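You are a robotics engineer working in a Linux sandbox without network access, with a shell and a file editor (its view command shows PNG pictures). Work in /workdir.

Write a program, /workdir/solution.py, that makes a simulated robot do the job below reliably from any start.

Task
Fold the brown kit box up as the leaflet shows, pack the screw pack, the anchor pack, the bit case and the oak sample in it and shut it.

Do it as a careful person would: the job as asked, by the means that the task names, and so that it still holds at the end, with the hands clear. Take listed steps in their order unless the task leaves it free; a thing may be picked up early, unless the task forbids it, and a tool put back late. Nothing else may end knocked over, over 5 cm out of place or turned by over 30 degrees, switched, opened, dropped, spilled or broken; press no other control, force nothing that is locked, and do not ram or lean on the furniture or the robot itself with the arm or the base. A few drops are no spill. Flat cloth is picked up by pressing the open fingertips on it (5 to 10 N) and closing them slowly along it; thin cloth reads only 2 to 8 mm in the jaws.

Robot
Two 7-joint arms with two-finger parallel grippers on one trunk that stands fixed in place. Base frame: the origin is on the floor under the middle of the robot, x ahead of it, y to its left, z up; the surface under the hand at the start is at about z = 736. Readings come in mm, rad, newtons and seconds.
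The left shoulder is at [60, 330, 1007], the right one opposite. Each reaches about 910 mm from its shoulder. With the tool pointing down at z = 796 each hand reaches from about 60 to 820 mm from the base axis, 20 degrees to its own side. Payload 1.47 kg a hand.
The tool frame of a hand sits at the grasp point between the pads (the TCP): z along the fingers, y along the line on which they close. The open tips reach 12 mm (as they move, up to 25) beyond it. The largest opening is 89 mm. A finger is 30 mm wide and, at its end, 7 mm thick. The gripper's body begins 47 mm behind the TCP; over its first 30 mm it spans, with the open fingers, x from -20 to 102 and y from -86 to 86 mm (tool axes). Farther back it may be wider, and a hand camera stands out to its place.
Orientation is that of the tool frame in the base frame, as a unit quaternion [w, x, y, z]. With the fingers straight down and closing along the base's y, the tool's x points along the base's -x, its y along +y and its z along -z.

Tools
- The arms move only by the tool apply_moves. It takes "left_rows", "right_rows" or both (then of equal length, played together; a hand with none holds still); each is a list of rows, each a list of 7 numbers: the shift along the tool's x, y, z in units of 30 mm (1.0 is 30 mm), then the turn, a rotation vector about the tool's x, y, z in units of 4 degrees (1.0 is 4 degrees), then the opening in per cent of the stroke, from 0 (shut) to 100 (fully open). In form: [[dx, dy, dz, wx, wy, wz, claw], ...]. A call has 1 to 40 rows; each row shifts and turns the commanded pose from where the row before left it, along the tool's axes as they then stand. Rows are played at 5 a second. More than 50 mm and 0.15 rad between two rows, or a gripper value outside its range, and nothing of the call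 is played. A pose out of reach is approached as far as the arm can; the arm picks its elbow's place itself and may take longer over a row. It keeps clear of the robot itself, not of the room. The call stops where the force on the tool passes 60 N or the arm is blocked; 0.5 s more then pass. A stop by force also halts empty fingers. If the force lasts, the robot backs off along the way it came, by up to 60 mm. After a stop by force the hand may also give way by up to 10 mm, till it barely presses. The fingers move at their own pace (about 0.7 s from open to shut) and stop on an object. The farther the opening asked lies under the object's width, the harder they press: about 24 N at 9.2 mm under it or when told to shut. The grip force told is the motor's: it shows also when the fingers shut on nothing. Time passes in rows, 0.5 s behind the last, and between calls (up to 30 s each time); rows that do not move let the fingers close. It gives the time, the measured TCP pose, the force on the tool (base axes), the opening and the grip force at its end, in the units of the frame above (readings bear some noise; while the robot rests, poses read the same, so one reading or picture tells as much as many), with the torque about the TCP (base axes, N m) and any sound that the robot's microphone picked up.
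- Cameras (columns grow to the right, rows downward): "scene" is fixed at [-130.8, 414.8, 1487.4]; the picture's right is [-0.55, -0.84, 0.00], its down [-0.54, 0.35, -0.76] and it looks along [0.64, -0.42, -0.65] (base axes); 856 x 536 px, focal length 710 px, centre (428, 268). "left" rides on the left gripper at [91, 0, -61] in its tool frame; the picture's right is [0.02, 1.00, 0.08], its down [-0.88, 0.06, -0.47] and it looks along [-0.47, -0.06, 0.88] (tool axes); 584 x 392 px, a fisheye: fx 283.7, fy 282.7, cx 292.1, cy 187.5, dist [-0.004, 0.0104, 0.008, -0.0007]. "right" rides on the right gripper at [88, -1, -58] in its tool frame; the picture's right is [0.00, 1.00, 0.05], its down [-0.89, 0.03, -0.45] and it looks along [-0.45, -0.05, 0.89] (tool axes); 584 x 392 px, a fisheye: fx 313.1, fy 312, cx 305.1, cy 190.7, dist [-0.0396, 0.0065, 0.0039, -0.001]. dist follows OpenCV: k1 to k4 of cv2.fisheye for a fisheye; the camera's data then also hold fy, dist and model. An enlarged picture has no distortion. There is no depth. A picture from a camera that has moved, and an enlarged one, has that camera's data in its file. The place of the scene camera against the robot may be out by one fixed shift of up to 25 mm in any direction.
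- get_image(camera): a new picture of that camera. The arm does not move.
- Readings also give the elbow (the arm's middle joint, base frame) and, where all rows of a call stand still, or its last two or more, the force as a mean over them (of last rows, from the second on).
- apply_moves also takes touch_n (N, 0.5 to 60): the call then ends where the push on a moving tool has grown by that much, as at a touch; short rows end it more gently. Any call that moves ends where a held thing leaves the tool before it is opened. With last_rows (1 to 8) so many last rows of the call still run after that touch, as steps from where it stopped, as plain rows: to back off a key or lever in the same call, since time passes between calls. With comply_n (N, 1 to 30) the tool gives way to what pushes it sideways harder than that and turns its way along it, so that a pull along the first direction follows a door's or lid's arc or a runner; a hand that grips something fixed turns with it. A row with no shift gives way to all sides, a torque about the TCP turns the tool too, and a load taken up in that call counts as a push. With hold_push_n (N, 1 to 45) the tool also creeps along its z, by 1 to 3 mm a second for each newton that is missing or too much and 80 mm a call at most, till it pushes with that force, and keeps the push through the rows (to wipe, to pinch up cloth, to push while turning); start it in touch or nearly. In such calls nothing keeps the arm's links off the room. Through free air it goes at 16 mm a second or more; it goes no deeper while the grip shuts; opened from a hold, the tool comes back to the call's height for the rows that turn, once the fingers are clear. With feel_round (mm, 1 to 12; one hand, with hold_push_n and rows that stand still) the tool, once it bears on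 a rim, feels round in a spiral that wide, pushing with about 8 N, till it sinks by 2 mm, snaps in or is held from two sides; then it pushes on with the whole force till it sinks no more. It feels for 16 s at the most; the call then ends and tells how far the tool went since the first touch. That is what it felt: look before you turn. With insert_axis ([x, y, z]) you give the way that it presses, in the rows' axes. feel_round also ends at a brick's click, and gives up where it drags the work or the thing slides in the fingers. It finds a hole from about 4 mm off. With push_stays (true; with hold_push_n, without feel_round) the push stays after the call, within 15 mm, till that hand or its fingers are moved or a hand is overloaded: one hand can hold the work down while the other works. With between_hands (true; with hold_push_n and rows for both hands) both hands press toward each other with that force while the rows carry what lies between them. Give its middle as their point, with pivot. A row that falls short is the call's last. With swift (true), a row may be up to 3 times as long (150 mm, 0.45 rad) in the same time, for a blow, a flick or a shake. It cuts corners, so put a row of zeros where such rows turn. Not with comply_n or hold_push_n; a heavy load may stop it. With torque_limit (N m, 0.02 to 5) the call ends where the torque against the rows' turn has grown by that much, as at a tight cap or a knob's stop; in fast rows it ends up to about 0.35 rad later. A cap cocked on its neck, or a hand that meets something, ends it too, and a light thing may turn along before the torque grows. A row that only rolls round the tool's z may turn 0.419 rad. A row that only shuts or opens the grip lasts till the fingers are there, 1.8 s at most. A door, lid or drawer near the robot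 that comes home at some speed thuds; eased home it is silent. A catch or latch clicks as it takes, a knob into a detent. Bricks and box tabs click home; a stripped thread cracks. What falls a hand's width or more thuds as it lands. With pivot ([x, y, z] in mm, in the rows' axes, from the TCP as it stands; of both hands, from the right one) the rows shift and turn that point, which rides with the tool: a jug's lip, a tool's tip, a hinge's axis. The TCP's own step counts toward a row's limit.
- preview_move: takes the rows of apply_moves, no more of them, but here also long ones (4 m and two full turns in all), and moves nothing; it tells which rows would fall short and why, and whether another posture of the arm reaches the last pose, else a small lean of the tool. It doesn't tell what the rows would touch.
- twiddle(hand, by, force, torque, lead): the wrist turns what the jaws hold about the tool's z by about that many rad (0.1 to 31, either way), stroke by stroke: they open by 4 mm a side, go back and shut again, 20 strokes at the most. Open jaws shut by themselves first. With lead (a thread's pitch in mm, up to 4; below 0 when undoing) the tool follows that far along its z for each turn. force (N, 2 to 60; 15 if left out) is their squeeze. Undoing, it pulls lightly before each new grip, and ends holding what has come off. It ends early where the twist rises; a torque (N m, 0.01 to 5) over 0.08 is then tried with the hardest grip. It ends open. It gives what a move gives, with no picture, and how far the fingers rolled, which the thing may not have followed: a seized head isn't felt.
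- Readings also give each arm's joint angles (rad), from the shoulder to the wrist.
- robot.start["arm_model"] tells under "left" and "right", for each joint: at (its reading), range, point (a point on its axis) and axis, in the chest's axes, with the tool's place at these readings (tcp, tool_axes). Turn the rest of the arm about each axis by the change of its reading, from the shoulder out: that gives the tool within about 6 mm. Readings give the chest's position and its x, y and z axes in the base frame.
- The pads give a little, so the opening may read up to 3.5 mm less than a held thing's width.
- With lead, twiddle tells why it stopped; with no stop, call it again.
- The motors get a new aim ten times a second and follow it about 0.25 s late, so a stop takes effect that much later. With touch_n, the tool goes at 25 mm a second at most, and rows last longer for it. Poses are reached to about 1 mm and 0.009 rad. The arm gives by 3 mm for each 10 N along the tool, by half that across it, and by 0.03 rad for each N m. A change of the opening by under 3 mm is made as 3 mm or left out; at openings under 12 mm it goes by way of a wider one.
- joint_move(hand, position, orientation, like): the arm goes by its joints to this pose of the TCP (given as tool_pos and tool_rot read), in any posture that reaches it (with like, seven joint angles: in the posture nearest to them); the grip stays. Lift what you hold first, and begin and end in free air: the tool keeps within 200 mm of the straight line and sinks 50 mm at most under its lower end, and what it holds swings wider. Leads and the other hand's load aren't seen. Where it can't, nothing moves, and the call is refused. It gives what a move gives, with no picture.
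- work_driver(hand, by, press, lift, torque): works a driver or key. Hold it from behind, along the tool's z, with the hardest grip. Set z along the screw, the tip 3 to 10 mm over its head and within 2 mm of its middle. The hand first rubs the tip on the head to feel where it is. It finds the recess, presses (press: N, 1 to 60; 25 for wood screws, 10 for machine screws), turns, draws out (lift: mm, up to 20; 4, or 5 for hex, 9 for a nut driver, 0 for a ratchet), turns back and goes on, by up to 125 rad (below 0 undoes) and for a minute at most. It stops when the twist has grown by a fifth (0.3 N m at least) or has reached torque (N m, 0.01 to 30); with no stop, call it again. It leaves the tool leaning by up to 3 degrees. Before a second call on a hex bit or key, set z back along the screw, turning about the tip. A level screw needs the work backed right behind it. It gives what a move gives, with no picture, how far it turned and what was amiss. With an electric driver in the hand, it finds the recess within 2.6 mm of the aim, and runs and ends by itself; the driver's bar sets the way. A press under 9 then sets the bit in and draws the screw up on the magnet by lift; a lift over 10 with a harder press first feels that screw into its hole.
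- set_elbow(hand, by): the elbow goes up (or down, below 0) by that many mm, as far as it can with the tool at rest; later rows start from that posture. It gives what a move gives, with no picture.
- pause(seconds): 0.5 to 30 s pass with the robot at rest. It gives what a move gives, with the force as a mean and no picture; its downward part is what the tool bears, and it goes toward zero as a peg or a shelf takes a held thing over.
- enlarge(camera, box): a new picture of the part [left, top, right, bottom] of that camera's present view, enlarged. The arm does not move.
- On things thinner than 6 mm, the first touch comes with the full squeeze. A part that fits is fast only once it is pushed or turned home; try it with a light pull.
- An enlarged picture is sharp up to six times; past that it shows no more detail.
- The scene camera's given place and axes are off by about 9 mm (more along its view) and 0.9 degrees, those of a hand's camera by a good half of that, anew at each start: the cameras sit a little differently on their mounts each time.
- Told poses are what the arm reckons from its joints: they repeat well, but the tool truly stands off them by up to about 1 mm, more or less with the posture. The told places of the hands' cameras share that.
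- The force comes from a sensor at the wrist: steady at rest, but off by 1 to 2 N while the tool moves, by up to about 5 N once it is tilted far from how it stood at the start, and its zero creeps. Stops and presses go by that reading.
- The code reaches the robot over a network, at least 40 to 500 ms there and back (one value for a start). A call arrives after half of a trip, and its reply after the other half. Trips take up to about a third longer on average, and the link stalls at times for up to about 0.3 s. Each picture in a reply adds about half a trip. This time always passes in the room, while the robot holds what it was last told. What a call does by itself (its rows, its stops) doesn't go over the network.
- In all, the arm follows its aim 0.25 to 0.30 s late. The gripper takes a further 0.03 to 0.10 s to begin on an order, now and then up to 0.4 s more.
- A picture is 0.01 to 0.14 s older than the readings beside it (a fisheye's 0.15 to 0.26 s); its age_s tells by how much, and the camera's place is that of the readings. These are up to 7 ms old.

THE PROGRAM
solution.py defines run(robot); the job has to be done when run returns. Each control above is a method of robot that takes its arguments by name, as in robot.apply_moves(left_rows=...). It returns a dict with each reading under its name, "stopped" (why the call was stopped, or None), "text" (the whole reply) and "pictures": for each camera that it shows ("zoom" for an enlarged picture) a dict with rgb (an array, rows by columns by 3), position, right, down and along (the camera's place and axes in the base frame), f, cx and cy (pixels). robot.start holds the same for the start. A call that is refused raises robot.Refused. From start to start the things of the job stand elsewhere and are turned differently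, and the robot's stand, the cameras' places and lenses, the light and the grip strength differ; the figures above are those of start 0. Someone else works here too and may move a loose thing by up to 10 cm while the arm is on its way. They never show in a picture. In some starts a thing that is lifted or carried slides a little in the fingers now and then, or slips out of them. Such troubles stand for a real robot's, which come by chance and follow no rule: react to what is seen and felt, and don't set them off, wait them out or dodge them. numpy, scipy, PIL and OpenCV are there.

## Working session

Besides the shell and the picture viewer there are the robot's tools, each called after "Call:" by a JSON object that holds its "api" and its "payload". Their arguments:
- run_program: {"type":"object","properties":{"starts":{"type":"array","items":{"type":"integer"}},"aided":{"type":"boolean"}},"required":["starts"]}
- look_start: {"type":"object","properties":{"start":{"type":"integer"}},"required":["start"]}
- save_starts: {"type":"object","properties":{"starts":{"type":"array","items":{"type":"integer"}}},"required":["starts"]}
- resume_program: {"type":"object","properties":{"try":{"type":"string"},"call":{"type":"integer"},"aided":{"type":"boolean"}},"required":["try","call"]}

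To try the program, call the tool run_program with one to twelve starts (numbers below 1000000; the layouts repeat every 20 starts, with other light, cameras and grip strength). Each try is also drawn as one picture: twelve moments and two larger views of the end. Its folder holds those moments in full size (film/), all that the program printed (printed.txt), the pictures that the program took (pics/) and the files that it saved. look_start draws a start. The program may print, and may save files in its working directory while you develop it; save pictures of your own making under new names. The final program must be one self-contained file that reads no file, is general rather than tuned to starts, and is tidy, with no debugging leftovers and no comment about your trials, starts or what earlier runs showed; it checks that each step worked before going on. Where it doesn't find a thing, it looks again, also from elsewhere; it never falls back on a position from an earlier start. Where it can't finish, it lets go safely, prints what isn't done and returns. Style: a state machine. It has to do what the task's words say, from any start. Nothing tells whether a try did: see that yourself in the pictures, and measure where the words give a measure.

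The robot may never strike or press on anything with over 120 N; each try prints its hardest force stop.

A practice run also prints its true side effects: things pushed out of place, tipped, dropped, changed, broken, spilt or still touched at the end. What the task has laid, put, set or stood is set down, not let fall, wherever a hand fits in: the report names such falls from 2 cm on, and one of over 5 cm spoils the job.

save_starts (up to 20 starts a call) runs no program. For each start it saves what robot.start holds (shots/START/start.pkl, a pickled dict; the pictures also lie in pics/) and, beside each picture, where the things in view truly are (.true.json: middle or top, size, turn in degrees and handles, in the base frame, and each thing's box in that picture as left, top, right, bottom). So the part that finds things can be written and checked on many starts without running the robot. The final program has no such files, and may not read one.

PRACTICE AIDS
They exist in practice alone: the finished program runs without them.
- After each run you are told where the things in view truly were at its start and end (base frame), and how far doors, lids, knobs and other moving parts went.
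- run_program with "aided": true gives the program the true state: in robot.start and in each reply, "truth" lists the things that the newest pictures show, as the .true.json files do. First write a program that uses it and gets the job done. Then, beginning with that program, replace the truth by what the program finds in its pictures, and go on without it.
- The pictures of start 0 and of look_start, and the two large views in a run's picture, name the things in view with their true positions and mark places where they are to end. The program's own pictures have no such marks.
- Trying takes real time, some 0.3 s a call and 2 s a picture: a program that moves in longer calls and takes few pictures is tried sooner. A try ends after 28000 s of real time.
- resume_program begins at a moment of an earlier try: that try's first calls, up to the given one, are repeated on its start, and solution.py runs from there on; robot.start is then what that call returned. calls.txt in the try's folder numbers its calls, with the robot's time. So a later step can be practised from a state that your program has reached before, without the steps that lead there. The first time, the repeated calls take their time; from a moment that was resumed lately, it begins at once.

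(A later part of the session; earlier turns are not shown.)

Call:
{"api": "run_program", "payload": {"starts": [100,104,112], "aided": true}}

```text
start 100: the program ran to its end; ended at 349 s after 183 calls; force stops 1, the hardest at 68 N; side effects: kit box is still touched; kit box front is still touched; kit box inner is still touched; kit box right back ear is still touched; kit box left back ear is still touched; picture: runs/046_start100/film.png
truly, at the start (base frame, mm): brown kit box middle [477.0, 32.0, 738.0], turned 141.0 degrees; screw pack middle [778.0, -273.0, 745.0], turned 60.0 degrees; brown kit box inside top [476.0, 31.0, 739.0], turned 141.0 degrees; anchor pack middle [453.0, 421.0, 746.0], turned -161.0 degrees; bit case middle [550.0, 312.0, 746.0], turned 163.0 degrees; oak sample middle [588.0, -276.0, 745.0], turned -9.0 degrees; brown kit box left lid wing middle [439.0, -208.0, 738.0], turned to 0.0 degrees (shut 90.0, open 0.0); brown kit box left back ear middle [513.0, -134.0, 738.0], turned to 0.0 degrees (shut 90.0, open 0.0); brown kit box back wall middle [410.0, -50.0, 738.0], turned to -0.0 degrees (shut 90.0, open 0.0); brown kit box lid middle [346.0, -127.0, 738.0], turned to -0.0 degrees (shut 90.0, open 0.0); brown kit box left side middle [580.0, -53.0, 738.0], turned to 0.0 degrees (shut 90.0, open 0.0); brown kit box lid flap middle [285.0, -202.0, 738.0], turned to 0.0 degrees (shut 90.0, open 0.0); brown kit box right lid wing middle [249.0, -52.0, 738.0], turned to 0.0 degrees (shut 90.0, open 0.0); brown kit box right front ear middle [442.0, 198.0, 738.0], turned to -0.0 degrees (shut 90.0, open 0.0); brown kit box right back ear middle [308.0, 35.0, 738.0], turned to 0.0 degrees (shut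 90.0, open 0.0); brown kit box right side middle [374.0, 116.0, 738.0], turned to 0.0 degrees (shut 90.0, open 0.0)
truly, at the end (base frame, mm): brown kit box middle [500.0, 76.0, 738.0], turned -180.0 degrees; screw pack middle [778.0, -273.0, 745.0], turned 60.0 degrees; brown kit box inside top [500.0, 74.0, 739.0], turned -180.0 degrees; anchor pack middle [453.0, 421.0, 746.0], turned -161.0 degrees; bit case middle [550.0, 312.0, 746.0], turned 163.0 degrees; oak sample middle [611.0, -282.0, 745.0], turned -28.0 degrees; brown kit box wall top middle [500.0, 161.0, 794.0], turned to 34.9 degrees (shut 90.0, open 0.0); brown kit box inner wall middle [500.0, 149.0, 821.0], turned to -1.8 degrees (shut 90.0, open 0.0); brown kit box front wall middle [500.0, 159.0, 765.0], turned to 80.8 degrees (shut 90.0, open 0.0); brown kit box back wall middle [500.0, -30.0, 738.0], turned to 0.0 degrees (shut 90.0, open 0.0); brown kit box right front ear middle [411.0, 153.0, 775.0], turned to 86.1 degrees (shut 90.0, open 0.0); brown kit box left back ear middle [590.0, 2.0, 774.0], turned to 92.9 degrees (shut 90.0, open 0.0); brown kit box left front ear middle [589.0, 153.0, 775.0], turned to 86.3 degrees (shut 90.0, open 0.0); brown kit box right back ear middle [410.0, 0.0, 774.0], turned to 90.8 degrees (shut 90.0, open 0.0); brown kit box left side middle [617.0, 76.0, 763.0], turned to 66.3 degrees (shut 90.0, open 0.0); brown kit box right side middle [383.0, 75.0, 763.0], turned to 66.8 degrees (shut 90.0, open 0.0)
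truly, parts that move: brown kit box left lid wing turns from 90 (shut) to 0 (open) degrees: 0 at the start, 0 to 0 on the way, 0 at the end; brown kit box left back ear turns from 90 (shut) to 0 (open) degrees: 0 at the start, -1 to 157.1 on the way, 92.9 at the end; brown kit box back wall turns from 90 (shut) to 0 (open) degrees: -0 at the start, -0 to 0.1 on the way, 0 at the end; brown kit box lid turns from 90 (shut) to 0 (open) degrees: -0 at the start, -0.1 to -0 on the way, -0 at the end; brown kit box left side turns from 90 (shut) to 0 (open) degrees: 0 at the start, 0 to 134.7 on the way, 66.3 at the end; brown kit box lid flap turns from 90 (shut) to 0 (open) degrees: 0 at the start, 0 to 0 on the way, -0 at the end; brown kit box right lid wing turns from 90 (shut) to 0 (open) degrees: 0 at the start, 0 to 0 on the way, 0 at the end; brown kit box right front ear turns from 90 (shut) to 0 (open) degrees: -0 at the start, -0 to 114.8 on the way, 86.1 at the end

start 104: the program ran to its end; ended at 302 s after 159 calls; force stops 1, the hardest at 68 N; side effects: kit box is still touched; kit box front is still touched; kit box roll is still touched; kit box inner is still touched; kit box right back ear is still touched; kit box left back ear is still touched; picture: runs/046_start104/film.png
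truly, at the start (base frame, mm): brown kit box middle [631.0, -71.0, 748.0], turned 3.0 degrees; screw pack middle [603.0, -355.0, 756.0], turned -3.0 degrees; brown kit box inside top [631.0, -70.0, 749.0], turned 3.0 degrees; anchor pack middle [503.0, -345.0, 756.0], turned 78.0 degrees; bit case middle [512.0, 363.0, 755.0], turned 66.0 degrees; oak sample middle [887.0, 219.0, 755.0], turned 4.0 degrees; brown kit box left front ear middle [512.0, -177.0, 748.0], turned to -0.0 degrees (shut 90.0, open 0.0); brown kit box left side middle [508.0, -77.0, 748.0], turned to 0.0 degrees (shut 90.0, open 0.0); brown kit box left lid wing middle [509.0, 120.0, 748.0], turned to 0.0 degrees (shut 90.0, open 0.0); brown kit box front wall middle [636.0, -170.0, 748.0], turned to -0.0 degrees (shut 90.0, open 0.0); brown kit box left back ear middle [503.0, 22.0, 748.0], turned to 0.0 degrees (shut 90.0, open 0.0); brown kit box wall top middle [637.0, -198.0, 748.0], turned to -0.0 degrees (shut 90.0, open 0.0); brown kit box inner wall middle [638.0, -226.0, 748.0], turned to -0.0 degrees (shut 90.0, open 0.0); brown kit box lid middle [622.0, 122.0, 748.0], turned to 0.0 degrees (shut 90.0, open 0.0); brown kit box lid flap middle [618.0, 211.0, 748.0], turned to 0.0 degrees (shut 90.0, open 0.0); brown kit box back wall middle [627.0, 28.0, 748.0], turned to -0.0 degrees (shut 90.0, open 0.0)
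truly, at the end (base frame, mm): brown kit box middle [544.0, -47.0, 748.0], turned 0.0 degrees; screw pack middle [603.0, -355.0, 756.0], turned -3.0 degrees; brown kit box inside top [544.0, -45.0, 749.0], turned 0.0 degrees; anchor pack middle [503.0, -345.0, 756.0], turned 78.0 degrees; oak sample middle [887.0, 219.0, 755.0], turned 4.0 degrees; brown kit box wall top middle [543.0, -154.0, 787.0], turned to 68.1 degrees (shut 90.0, open 0.0); brown kit box front wall middle [543.0, -138.0, 766.0], turned to 46.3 degrees (shut 90.0, open 0.0); brown kit box inner wall middle [543.0, -139.0, 810.0], turned to 9.0 degrees (shut 90.0, open 0.0); brown kit box back wall middle [544.0, 53.0, 748.0], turned to 0.0 degrees (shut 90.0, open 0.0); brown kit box right back ear middle [626.0, 21.0, 781.0], turned to 97.1 degrees (shut 90.0, open 0.0); brown kit box right front ear middle [627.0, -129.0, 781.0], turned to 67.7 degrees (shut 90.0, open 0.0); brown kit box left front ear middle [461.0, -128.0, 780.0], turned to 68.5 degrees (shut 90.0, open 0.0); brown kit box left back ear middle [462.0, 23.0, 781.0], turned to 93.8 degrees (shut 90.0, open 0.0); brown kit box right side middle [652.0, -47.0, 771.0], turned to 68.0 degrees (shut 90.0, open 0.0); brown kit box left side middle [436.0, -46.0, 771.0], turned to 69.1 degrees (shut 90.0, open 0.0); brown kit box lid middle [544.0, 147.0, 748.0], turned to 0.0 degrees (shut 90.0, open 0.0)
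truly, parts that move: brown kit box left front ear turns from 90 (shut) to 0 (open) degrees: -0 at the start, -0 to 114.6 on the way, 68.5 at the end; brown kit box left side turns from 90 (shut) to 0 (open) degrees: 0 at the start, 0 to 133.6 on the way, 69.1 at the end; brown kit box left lid wing turns from 90 (shut) to 0 (open) degrees: 0 at the start, 0 to 0 on the way, 0 at the end; brown kit box front wall turns from 90 (shut) to 0 (open) degrees: -0 at the start, -0 to 85 on the way, 46.3 at the end; brown kit box left back ear turns from 90 (shut) to 0 (open) degrees: 0 at the start, 0 to 157.6 on the way, 93.8 at the end; brown kit box wall top turns from 90 (shut) to 0 (open) degrees: -0 at the start, -0 to 96.3 on the way, 68.1 at the end; brown kit box inner wall turns from 90 (shut) to 0 (open) degrees: -0 at the start, -1.6 to 17.9 on the way, 9 at the end; brown kit box lid turns from 90 (shut) to 0 (open) degrees: 0 at the start, -0.1 to 0 on the way, 0 at the end

start 112: the program ran to its end; ended at 268 s after 145 calls; force stops 1, the hardest at 67 N; side effects: kit box is still touched; kit box inner is still touched; picture: runs/046_start112/film.png
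truly, at the start (base frame, mm): brown kit box middle [437.0, 38.0, 743.0], turned -154.0 degrees; screw pack middle [438.0, -348.0, 751.0], turned -27.0 degrees; brown kit box inside top [438.0, 37.0, 745.0], turned -154.0 degrees; anchor pack middle [322.0, 370.0, 751.0], turned -51.0 degrees; bit case middle [649.0, -270.0, 750.0], turned 107.0 degrees; oak sample middle [413.0, 350.0, 751.0], turned -86.0 degrees; brown kit box inner wall middle [371.0, 171.0, 743.0], turned to -0.0 degrees (shut 90.0, open 0.0); brown kit box wall top middle [383.0, 147.0, 743.0], turned to -0.0 degrees (shut 90.0, open 0.0); brown kit box front wall middle [395.0, 123.0, 743.0], turned to -0.0 degrees (shut 90.0, open 0.0); brown kit box left front ear middle [514.0, 187.0, 743.0], turned to -0.0 degrees (shut 90.0, open 0.0); brown kit box right lid wing middle [409.0, -185.0, 743.0], turned to 0.0 degrees (shut 90.0, open 0.0); brown kit box left side middle [558.0, 98.0, 743.0], turned to 0.0 degrees (shut 90.0, open 0.0); brown kit box right back ear middle [358.0, -106.0, 743.0], turned to 0.0 degrees (shut 90.0, open 0.0); brown kit box lid middle [519.0, -126.0, 743.0], turned to -0.0 degrees (shut 90.0, open 0.0); brown kit box right front ear middle [273.0, 66.0, 743.0], turned to -0.0 degrees (shut 90.0, open 0.0); brown kit box lid flap middle [557.0, -203.0, 743.0], turned to 0.0 degrees (shut 90.0, open 0.0)
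truly, at the end (base frame, mm): brown kit box middle [499.0, 46.0, 743.0], turned 180.0 degrees; screw pack middle [438.0, -348.0, 751.0], turned -27.0 degrees; brown kit box inside top [499.0, 44.0, 745.0], turned 180.0 degrees; anchor pack middle [322.0, 370.0, 751.0], turned -51.0 degrees; oak sample middle [413.0, 350.0, 751.0], turned -86.0 degrees; brown kit box wall top middle [499.0, 133.0, 792.0], turned to 14.7 degrees (shut 90.0, open 0.0); brown kit box front wall middle [499.0, 124.0, 766.0], turned to 69.7 degrees (shut 90.0, open 0.0); brown kit box inner wall middle [499.0, 133.0, 819.0], turned to 6.2 degrees (shut 90.0, open 0.0); brown kit box back wall middle [498.0, -49.0, 744.0], turned to 0.0 degrees (shut 90.0, open 0.0); brown kit box right front ear middle [407.0, 118.0, 778.0], turned to 80.5 degrees (shut 90.0, open 0.0); brown kit box right back ear middle [403.0, -21.0, 776.0], turned to 90.5 degrees (shut 90.0, open 0.0); brown kit box left front ear middle [590.0, 117.0, 777.0], turned to 80.8 degrees (shut 90.0, open 0.0); brown kit box left back ear middle [593.0, -23.0, 776.0], turned to 87.4 degrees (shut 90.0, open 0.0); brown kit box right side middle [378.0, 46.0, 766.0], turned to 67.0 degrees (shut 90.0, open 0.0); brown kit box left side middle [619.0, 45.0, 766.0], turned to 68.0 degrees (shut 90.0, open 0.0); brown kit box lid middle [498.0, -138.0, 744.0], turned to -0.0 degrees (shut 90.0, open 0.0)
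truly, parts that move: brown kit box inner wall turns from 90 (shut) to 0 (open) degrees: -0 at the start, -5.6 to 11.9 on the way, 6.2 at the end; brown kit box wall top turns from 90 (shut) to 0 (open) degrees: -0 at the start, -0 to 22.3 on the way, 14.7 at the end; brown kit box front wall turns from 90 (shut) to 0 (open) degrees: -0 at the start, -0 to 84.7 on the way, 69.7 at the end; brown kit box left front ear turns from 90 (shut) to 0 (open) degrees: -0 at the start, -0.5 to 113.4 on the way, 80.8 at the end; brown kit box right lid wing turns from 90 (shut) to 0 (open) degrees: 0 at the start, 0 to 0 on the way, 0 at the end; brown kit box left side turns from 90 (shut) to 0 (open) degrees: 0 at the start, 0 to 134.4 on the way, 68 at the end; brown kit box right back ear turns from 90 (shut) to 0 (open) degrees: 0 at the start, 0 to 160.3 on the way, 90.5 at the end; brown kit box lid turns from 90 (shut) to 0 (open) degrees: -0 at the start, -0.1 to -0 on the way, -0 at the end
```

```bash
cd /workdir && dev/s . '^!!|^== (END|lock|roll)|Error|File |REM|drag:2[24]|pry:1[1]' 170; grep -h -B1 elbow runs/046_start100/log.txt | cut -c1-120 | head -20
```

```text
# runs/046_start100
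21 drag:22 F [106.6 -127.1 4.7] f[1 1 2] w89 B [-196.6 192.9 5.2] f[0 0 0] w89 E[18 -8 0]35 
36 pry:11 F [-98.1 -32.1 41.6] f[-6 -1 1] w89 ls=44 E[0 -1 -1]0 
51 drag:22 F [-36.6 -182.5 5.4] f[0 0 -1] w89 B [-13.2 253.8 6.3] f[-1 -1 2] w89 E[0 -1 -1]-0 
60 drag:22 F [-36.7 -182.5 5.7] f[0 0 0] w89 B [-12.7 254.1 5.1] f[0 0 0] w89 E[-17 -30 0]-1 
69 drag:22 F [-9.4 -152. 5.6] f[0 1 0] w88 B [-41. 283. 5.8] f[0 0 0] w89 E[-19 -1 -1]4 oak[-148 352 8]-25/0 
84 pry:11 F [96.2 -30.2 39.4] f[1 0 0] w89 E[-2 -1 -1]-0 
88 pry:11 F [97.6 -30.9 38.8] f[9 -1 2] w89 rs=40 E[-4 -2 -1]-1 
103 drag:22 F [46.5 -150.9 5.5] f[0 0 0] w89 B [28.4 285.9 5.9] f[0 -1 2] w89 E[15 3 -1]1 
112 drag:22 F [10.1 -151.2 5.6] f[0 0 -1] w89 B [9.4 285.4 5.9] f[0 0 0] w89 E[7 -2 0]-1 
151 pry:11 F [-0.5 -107.4 75.5] f[0 0 0] w89 iw=-2 wt=3 E[0 0 -1]-0 
155 pry:11 F [-0.6 -107.8 76.2] f[-1 -4 1] w89 fw=21 iw=14 wt=34 E[0 1 -1]-0 
== roll_front_wall call 161 t 321 E[-1 1 -1]-0 fw=17 iw=1 lbe=92 lfe=57 ls=72 rbe=91 rfe=57 rs=73 wt=53
181 roll_front_wall:19 F [-1.3 -69.2 35.4] f[1 -4 6] w28 fw=81 lbe=93 lfe=86 rfe=86 wt=34 E[-3 5 -1]-0 REM stops so far: 1, the hardest at 68 N stopped in row 2 (left han
!! TROUBLE roll_front_wall a move was stopped (stopped in row 2 (left hand): the force on the tool passed its limit at 68 N (the readings are from after the stop); the co
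== END call 183 t 348 E[-3 5 -1]-0 fw=81 iw=-1 lbe=93 lfe=86 ls=67 rbe=91 rfe=86 rs=68 wt=34
# runs/046_start104
20 drag:22 B [-48.7 252.7 5.7] f[0 0 0] w88 el-56 F [-67.2 -150.7 5.5] f[0 0 0] w89 E[-60 -12 0]-3 
36 pry:11 F [83.9 -30. 36.4] f[0 0 0] w89 rs=14 E[0 -3 0]-1 
40 pry:11 F [79.5 -30.3 36.1] f[3 0 -1] w89 rs=59 E[0 -3 0]-1 
53 pry:11 F [-82.2 -30.4 36.7] f[0 0 0] w89 ls=4 E[5 -1 0]1 
57 pry:11 F [-81.6 -29.9 35.6] f[-7 0 2] w89 ls=44 E[8 0 0]1 
72 drag:22 B [-50.3 295.1 6.1] f[0 0 0] w89 F [-51.2 -108.8 6.4] f[0 1 2] w89 E[-26 17 0]-5 
81 drag:22 B [-44.4 276.2 5.8] f[0 0 0] w89 F [-9.4 -124.8 5.2] f[0 1 1] w89 E[-21 13 0]5 
120 pry:11 F [0. -94.1 70.3] f[0 1 0] w88 iw=-2 rbe=98 wt=3 E[0 0 0]0 
124 pry:11 F [1.3 -93.8 70.6] f[1 -3 1] w89 fw=20 iw=14 wt=36 E[1 2 0]0 
== roll_front_wall call 130 t 266 E[1 2 0]0 fw=16 iw=1 lbe=96 lfe=57 ls=75 rbe=100 rfe=56 rs=72 wt=51
157 roll_front_wall:19 F [3.2 -85.7 10.8] f[-7 -3 17] w28 fw=46 lfe=69 rfe=68 wt=70 E[2 9 0]0 REM stops so far: 1, the hardest at 68 N stopped in row 2 (right hand): the 
!! TROUBLE roll_front_wall a move was stopped (stopped in row 2 (right hand): the force on the tool passed its limit at 68 N (the readings are from after the stop); the c
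== END call 159 t 302 E[3 9 0]0 fw=46 iw=8 lbe=94 lfe=69 ls=68 rbe=96 rfe=68 rs=69 wt=68
# runs/046_start112
20 drag:22 F [-58.2 -118.8 5.4] f[0 0 0] w89 B [112.7 224.3 5.2] f[0 0 0] w89 E[1 0 0]-26 
35 pry:11 F [-98.8 -32.5 37.5] f[-7 -2 1] w89 ls=44 E[1 0 0]1 
50 drag:22 F [-40.9 -131.3 6.1] f[-1 0 1] w89 B [-39.1 252. 5.4] f[1 0 0] w88 E[-38 -5 0]-1 
65 pry:11 F [93.1 -30.5 35.9] f[0 0 0] w89 E[-7 1 0]-0 
69 pry:11 F [89.3 -30. 35.2] f[8 -2 2] w89 rs=40 E[-13 1 0]-1 
114 pry:11 F [1. -87.9 68.6] f[0 0 0] w89 fw=4 wt=5 E[-1 4 0]-0 
118 pry:11 F [-1.1 -86.3 69.2] f[-1 -4 1] w89 fw=34 iw=10 lfe=62 ls=72 rfe=60 rs=70 wt=19 E[-2 5 0]1 
== roll_front_wall call 124 t 244 E[-3 4 0]-0 fw=34 iw=1 lbe=88 lfe=59 ls=68 rbe=91 rfe=57 rs=68 wt=8
143 roll_front_wall:19 F [-8.7 -65.5 27.4] f[-1 -2 3] w36 fw=70 iw=6 lfe=81 rfe=81 wt=15 E[-10 8 0]-0 REM stops so far: 1, the hardest at 67 N stopped in row 4 (left hand
!! TROUBLE roll_front_wall a move was stopped (stopped in row 4 (left hand): the force on the tool passed its limit at 67 N (the readings are from after the stop); the co
== END call 145 t 268 E[-10 7 0]-0 fw=70 iw=6 lbe=88 lfe=81 ls=68 rbe=91 rfe=81 rs=68 wt=15
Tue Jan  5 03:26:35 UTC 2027
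3 look_with_both:4 F [450.2 280.2 1010.1] f[0 0 0] w0 el247 B [449.8 -180.6 1009.8] f[0 0 0] w0 
4 look_with_both:6 elbow 30 6 
--
16 drag:14 F [-0.2 -152.4 94.9] f[0 0 0] w89 el-70 B [-54.5 287.1 94.3] f[0 0 0] w89 E[1 0 -1]0 
17 drag:16 elbow -51 -3 E[1 0 -1]0 
```

```bash
cd /workdir && wc -l src/*.py dev/* 2>/dev/null; cat src/a_base.py src/b_model.py
```

```text
      78 src/a_base.py
     114 src/b_model.py
     304 src/c_vision.py
     207 src/d_robot.py
     321 src/e_job.py
      32 src/z_run.py
      11 dev/b
      60 dev/back.py
      13 dev/cam.py
      19 dev/e1.py
      26 dev/e2.py
      16 dev/e3.py
      13 dev/e4.py
      12 dev/e5.py
      14 dev/e6.py
       5 dev/e7.py
      15 dev/e8.py
      23 dev/fold.py
      35 dev/front.py
      16 dev/geo.py
      85 dev/hook.py
      29 dev/kin.py
       2 dev/last
      73 dev/lib0.py
      50 dev/lib1.py
      79 dev/lib2.py
    8411 dev/m0.png
    9132 dev/m12.png
    8182 dev/m16.png
    8717 dev/m4.png
    8515 dev/m8.png
       2 dev/mk
       9 dev/mont.py
      17 dev/orth.py
       4 dev/s
       3 dev/show
      31 dev/shut.py
      29 dev/t1.py
      18 dev/t2.py
      17 dev/t3.py
      28 dev/t4.py
      15 dev/t5.py
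    2409 dev/v.png
       2 dev/x
   47193 total
"""Fold the kit box, pack the four things in it and shut it.

Lengths are in mm, angles in degrees and forces in N.  The box frame lies on the table under the middle of
the box's floor, with X across the box, Y from the front wall toward the lid and Z up.
"""
import copy
import re
from collections import Counter, namedtuple

import cv2
import numpy as np
from scipy.spatial.transform import Rotation

X, Y, Z = np.eye(3)


def sin(a):
    return np.sin(np.radians(a))


def cos(a):
    return np.cos(np.radians(a))


def bearing(v):
    return float(np.degrees(np.arctan2(v[1], v[0])))


def wrap(a, period=360):
    return (a + period / 2) % period - period / 2


def vec(*v):
    return np.array([*v, 0, 0][:3], float)


def norm(v):
    return float(np.linalg.norm(v))


def unit(v):
    return np.asarray(v, float) / norm(v)


def turn(axis, angle):
    return cv2.Rodrigues(unit(axis) * np.radians(angle))[0]


class Frame:
    """An origin and three axes (the columns of a matrix)."""

    def __init__(self, origin=(0, 0, 0), axes=None):
        self.origin = np.asarray(origin, float)
        self.axes = np.eye(3) if axes is None else axes

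    def out(self, points):
        return np.asarray(points, float) @ self.axes.T + self.origin

    def into(self, points):
        return (np.asarray(points, float) - self.origin) @ self.axes

    def __mul__(self, inner):
        return Frame(self.out(inner.origin), self.axes @ inner.axes)

    def inverse(self):
        return Frame(-self.origin @ self.axes, self.axes.T)


def about(point, axis, angle):
    """The turn about a line, as a frame."""
    axes = turn(axis, angle)
    return Frame(point - axes @ point, axes)


class Trouble(Exception):
    """A step did not have its effect."""


# ---------------------------------------------------------------- shapes

CARD = 3.0
WALL_TOP = 7.0
SIDES = (1, -1)


def blank_panels(w, d, h):
    """name -> (parent, a point of its crease, direction away from the crease, corners), all in the flat blank."""
    def both_sides(*half):
        return [*half, *[(-x, y) for x, y in half[::-1]]]

    a, b, lid = w / 2, d / 2, d - 10
    top, inner, back = -b - h, -b - h - WALL_TOP, b + h
    flap, wing, foot = h - 9, h - 8.5, inner - h + 3
    tab = [(x * w, foot - y) for x, y in ((0.19, 0), (0.2, 3.3), (0.36, 3.3), (0.37, 0))]
    panels = {
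        'floor': (None, (0, 0), Y, both_sides((a, -b), (a, b))),
        'front': ('floor', (0, -b), -Y, both_sides((a + 1.5, top), (a + 1.5, -b))),
        'top': ('front', (0, top), -Y, both_sides((a - 2, inner), (a - 2, top))),
        'inner': ('top', (0, inner), -Y, both_sides(*tab, (a - 5, foot), (a - 2.5, inner))),
        'back': ('floor', (0, b), Y, both_sides((a, b), (a, back))),
        'lid': ('back', (0, back), Y, both_sides((a - 4.5, back), (a - 4.5, back + lid))),
        'flap': ('lid', (0, back + lid), Y, both_sides((a - 9, back + lid), (a - 21, back + lid + flap))),
    }
    for s in SIDES:
        def mirrored(*corners):
            return [(s * x, y) for x, y in corners]

        panels['side', s] = ('floor', (s * a, 0), s * X, mirrored((a, 3 - b), (a + h, 3 - b), (a + h, b - 3), (a, b - 3)))
        for e, length in ((-1, 0.2 * w + 19), (1, h + 7)):
            ear = ((3, 0), (h - 2, 0), (h - 2, length - 21), (h - 12, length), (3, length))
            panels['ear', s, e] = (('side', s), (0, e * (b - 3)), e * Y,
                                   mirrored(*[(a + x, e * (b - 3 + y)) for x, y in ear]))
        edge = ((5, 0), (8, 0.2), (14, 0.425), (30, 0.75), (52, 1), (lid - 21, 1), (lid - 7, 0))
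        panels['wing', s] = ('lid', (s * (a - 4.5), 0), s * X, mirrored(*[(a - 4.5 + x * wing, back + y) for y, x in edge]))
    return panels


class Shape:
    """Flat panels whose place and size are given by named values.  `hue` is the colour axis that sets it off."""
    thickness, hue = CARD, vec(1, 0, -1)

    def __init__(self, values):
        self.values = dict(values)

    def __getitem__(self, name):
        return self.values.get(name, 0.0)

    def changed(self, values):
        other = copy.copy(self)
        other.values = {**self.values, **values}
        return other

    @property
    def frame(self):
        return Frame((self['x'], self['y'], self['z']), turn(Z, self['yaw']))

    def panels(self):
        """name -> (the panel's frame in the room, its corners on its middle plane in that frame)."""
        raise NotImplementedError

    def edges(self):
        """Start, end and half thickness (as a vector) of every edge of every panel, in the room."""
        rows = []
        for frame, corners in self.panels().values():
            points = frame.out(corners)
            rows += [(p, points[i - 1], frame.axes[:, 2] * self.thickness / 2) for i, p in enumerate(points)]
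        return np.array(rows)

    def faces(self):
        return [frame.out(corners + Z * self.thickness * z) for frame, corners in self.panels().values()
                for z in (-0.5, 0, 0.5)]


class Box(Shape):
    """The kit box: x, y, z, yaw, its size w, d, h, and each panel's fold angle under the panel's name."""

    @property
    def size(self):
        return self['w'], self['d'], self['h']

    def panels(self):
        placed = {}
        for name, (parent, crease, away, corners) in blank_panels(*self.size).items():
            frame = placed[parent][0] if parent else self.frame
            if self[name]:
                frame = frame * about(vec(*crease, CARD / 2), vec(away[1], -away[0]), self[name])
            placed[name] = frame, np.array([(x, y, CARD / 2) for x, y in corners])
        return placed


# name -> (usual length, usual width, colour axis, range of its hue's bearing from the table's hue)
THINGS = {
    'screw pack': (78, 50, vec(0.5, 0.5, -1), (68, 110)),
    'anchor pack': (66, 44, vec(-1, 0, 1), (-180, -95)),
    'bit case': (112, 28, vec(1, -0.5, -0.5), (-15, 33)),
    'oak sample': (70, 44, vec(1, 0, -1), (33, 68)),
}


class Thing(Shape):
    """One of the things to pack: a block at x, y, z with its length along yaw."""
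    thickness = 18.0

    def __init__(self, name, values):
        super().__init__(values)
        self.name, self.hue = name, THINGS[name][2]

    def panels(self):
        half = vec(self['length'], self['width'], self.thickness) / 2
        return {self.name: (self.frame, half * [(1, 1, 1), (-1, 1, 1), (-1, -1, 1), (1, -1, 1)])}
```

```bash
cd /workdir && cat src/d_robot.py
```

```text
# ---------------------------------------------------------------- moving

STROKE = 0.888
WRIST_TO_TCP, WRIST_OFFSET, ARM_LENGTH = 247, 76, 649

Goal = namedtuple('Goal', 'frame claw', defaults=(None, None))


def tip_length(opening):
    """How far the fingertips reach beyond the TCP at this opening."""
    return 25.3 - 0.00266 * (opening - 19) ** 2


def pointing(camera, lean=(0, 0)):
    """Tool axes: fingers down, the camera on the given side, the wrist leaning along `lean` by its length."""
    side, lean = unit(vec(*camera)), vec(*lean)
    axes = np.column_stack([side, np.cross(side, Z), -Z])
    return turn(np.cross(Z, lean), norm(lean)) @ axes if norm(lean) > 1e-6 else axes


def tool_at(tip, axes, claw=0, pad=None):
    """The goal with the point between the fingertips at `tip`, or else the end of the pad on the side `pad`."""
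    origin = vec(*tip) - axes[:, 2] * tip_length(claw * STROKE)
    if pad is not None:
        origin -= axes[:, 1] * np.sign(axes[:, 1] @ pad) * claw * STROKE / 2
    return Goal(Frame(origin, axes), claw)


class Link:
    """The robot's controls, its newest readings and the cameras' mounts."""

    def __init__(self, robot):
        self.robot = robot
        self.readings = dict(robot.start)
        self.mounts = {camera: np.zeros(6) for camera in ('left', 'right', 'scene')}
        self.clicks = 0

    def call(self, control, **arguments):
        try:
            reply = getattr(self.robot, control)(**arguments)
        except self.robot.Refused as refusal:
            raise Trouble(f'the robot refused a move ({refusal})')
        self.readings.update(reply)
        self.clicks += sum(line.count('click') for line in reply['text'].split('\n') if line.startswith('heard'))
        return reply

    def look(self, camera):
        return View(camera, self.call('get_image', camera=camera)['pictures'][camera], self.mounts[camera])

    def move(self, paths, step=20, swing=7, wait=0, **options):
        """Take each hand through its goals, in step with the other.  Tells whether a touch ended the move."""
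        rows, stages = {hand: [] for hand in paths}, []
        now = {hand: Goal(hand.pose, hand.claw) for hand in paths}
        for stage, goals in enumerate(zip(*paths.values())):
            goals = {hand: Goal(goal.frame or now[hand].frame, now[hand].claw if goal.claw is None else goal.claw)
                     for hand, goal in zip(paths, goals)}
            changes = {hand: now[hand].frame.inverse() * goals[hand].frame for hand in paths}
            turns = {hand: Rotation.from_matrix(changes[hand].axes).as_rotvec() for hand in paths}
            count = int(max(max(norm(changes[hand].origin) / step, np.degrees(norm(turns[hand])) / swing)
                            for hand in paths)) + 1
            for hand in paths:
                for i in range(count):
                    shift = changes[hand].origin @ cv2.Rodrigues(turns[hand] * i / count)[0] / count
                    claw = np.interp(i + 1, (0, count), (now[hand].claw, goals[hand].claw))
                    rows[hand].append([*shift / 30, *np.degrees(turns[hand]) / count / 4, np.clip(claw, 0, 100)])
            stages += [stage] * count
            now = goals
        for hand in paths:
            rows[hand] = np.array(rows[hand] + [[0] * 6 + [now[hand].claw]] * wait, float).tolist()

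        for first in range(0, len(stages) + wait, 40):
            reply = self.call('apply_moves', **{f'{hand.name}_rows': rows[hand][first:first + 40] for hand in paths}, **options)
            stop, row = reply['stopped'], re.search(r'stopped in row (\d+)', reply['text'])
            last = min(first + (int(row[1]) if stop and row else 40), len(stages) + wait) - 1
            for hand in paths:
                hand.claw = rows[hand][last][6]
            if stop and 'left the tool' in stop:
                stage = stages[last] if last < len(stages) else -1
                return self.move({hand: goals[stage:] for hand, goals in paths.items()}, step, swing, wait, **options)
            if stop and 'as was asked' in stop:
                return True
            if stop:
                raise Trouble(f'a move was stopped ({stop})')
        for hand in paths:
            miss = norm(hand.pose.origin - now[hand].frame.origin)
            if 'hold_push_n' not in options and miss > 16 + 0.5 * norm(hand.force):
                raise Trouble(f'the {hand.name} hand fell {miss:.0f} mm short')
        return False


class Hand:
    """One arm.  Its goals and directions are given in the frame that `site` returns."""

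    def __init__(self, link, name, site):
        self.link, self.name, self.site = link, name, site
        self.side = 1 if name == 'left' else -1
        self.shoulder = vec(60, 330 * self.side, 1007)
        self.claw = float(np.clip(self.width / STROKE, 0, 100))

    @property
    def pose(self):
        w, *xyz = self.link.readings[f'{self.name}_tool_rot']
        return Frame(self.link.readings[f'{self.name}_tool_pos'], Rotation.from_quat([*xyz, w]).as_matrix())

    @property
    def here(self):
        return self.site().inverse() * self.pose

    @property
    def width(self):
        return self.link.readings[f'{self.name}_gripper_width']

    @property
    def force(self):
        return np.asarray(self.link.readings[f'{self.name}_force']) @ self.site().axes

    def tip(self, pad=None):
        return self.here.origin - tool_at((0, 0, 0), self.here.axes, self.width / STROKE, pad).frame.origin

    def shifted(self, *shifts):
        return [Goal(Frame(self.here.origin + vec(*shift), self.here.axes)) for shift in shifts]

    def placed(self, goals):
        return [Goal(goal.frame and self.site() * goal.frame, goal.claw) for goal in goals]

    def move(self, *goals, **options):
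        return self.link.move({self: self.placed(goals)}, **options)

    def jaws(self, claw):
        self.move(Goal(claw=claw))

    def touch(self, depth, step=3, force=3):
        """Go down by `depth` at most; tells whether something was met."""
        return self.move(*self.shifted(-Z * depth), step=step, touch_n=force)

    def push(self, direction, force, *goals, **options):
        self.move(*goals, hold_push_n=force, insert_axis=(direction @ self.here.axes).tolist(), **options)

    @property
    def elbow_swing(self):
        """How far the elbow is from the upright plane through the shoulder and the wrist."""
        arm = self.pose.out(-Z * WRIST_TO_TCP) - self.shoulder
        return (self.link.readings[f'{self.name}_elbow'] - self.shoulder) @ unit(np.cross(Z, arm))

    def raise_elbow(self):
        if abs(self.elbow_swing) > 45:
            self.link.call('set_elbow', hand=self.name, by=150)

    def travel(self, *goals, wait=0):
        """Move through free air, and keep the elbow up and so clear of the other arm."""
        self.move(*goals, step=40, swing=8, wait=wait)
        self.raise_elbow()

    def jump(self, pose):
        """Go to a pose in the room by the joints, ending with the elbow up."""
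        heading = bearing(pose.origin - pose.axes[:, 2] * WRIST_TO_TCP - self.shoulder)
        *xyz, w = Rotation.from_matrix(pose.axes).as_quat().tolist()
        posture = [np.radians(heading), 0.2, 0, 1.5, 0, 1.2, np.radians(wrap(heading - bearing(pose.axes[:, 0])))]
        self.link.call('joint_move', hand=self.name, position=pose.origin.tolist(), orientation=[w, *xyz],
                       like=[float(angle) for angle in posture])

    def reach_left(self, tcp, fingers):
        """How much farther the arm could stretch with the TCP at these places and the fingers along these ways."""
        arm = tcp - fingers * WRIST_TO_TCP - self.shoulder
        along = np.sum(arm * fingers, axis=-1)
        across = np.linalg.norm(np.cross(arm, fingers), axis=-1)
        return ARM_LENGTH - np.hypot(across - WRIST_OFFSET, along)


# What a step asks of the box's place: (hand, goal) to be reached, (x, y, radius) to be clear, (x, y, radius) of table.
Needs = namedtuple('Needs', 'reach clear table', defaults=((), (), ()))


def choose_place(box, table, needs):
    """The box, slid to the nearest place on the table that meets the needs; the same box if it may stay."""
    straight = 180 * round(box['yaw'] / 180)
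    yaws = [box['yaw'], *np.arange(straight - 15, straight + 16, 3)]
    now = np.array([box['x'], box['y'], box['yaw']])
    places = np.array([(box['x'] + x, box['y'] + y, yaw)
                       for x in range(-200, 121, 10) for y in range(-150, 151, 15) for yaw in yaws])

    def carried(points, places):
        points, c, s = np.asarray(points, float), cos(places[:, 2:]), sin(places[:, 2:])
        return np.dstack([places[:, :1] + c * points[:, 0] - s * points[:, 1],
                          places[:, 1:2] + s * points[:, 0] + c * points[:, 1], 0 * c + points[:, 2]])

    def lack(amounts):
        return np.maximum(amounts, 0).max(axis=1) ** 2

    edges = box.edges()
    rim = box.frame.into(np.vstack([edges[:, 0] + t * (edges[:, 1] - edges[:, 0]) for t in np.arange(0, 1, 0.2)]))
    rim = np.unique(np.round(rim[rim[:, 2] < 25] / 5), axis=0) * 5
    travel = np.hypot(*(places[:, :2] - now[:2]).T) + 3 * np.abs(places[:, 2] - now[2])
    cost = 3 * (travel > 0) + travel / 100 + ((places[:, 2] - straight) / 7) ** 2 + ((places[:, 1] + 60 * cos(straight)) / 120) ** 2
    for share in (0.35, 0.7, 1):
        cost += lack(10 * share - table.clearance(carried(rim, now + share * (places - now)))) / 20
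    floor = [(s * box['w'] / 2, e * box['d'] / 2, -15) for s in SIDES for e in SIDES]
    for discs, room in ((needs.clear, table.clearance), ([*needs.table, *floor], table.margin)):
        if discs:
            cost += lack(np.array(discs)[:, 2] - room(carried(discs, places))) / 25
    for hand, goal in needs.reach:
        tcp, tips = (carried([goal.frame.out(Z * z)], places) for z in (0, 1))
        cost += lack(25 - hand.reach_left(tcp + Z * box['z'], tips - tcp)) / 25
    best = np.argmin(cost)
    return box.changed(dict(zip(('x', 'y', 'yaw'), places[best]))) if travel[best] > 0 else box
```

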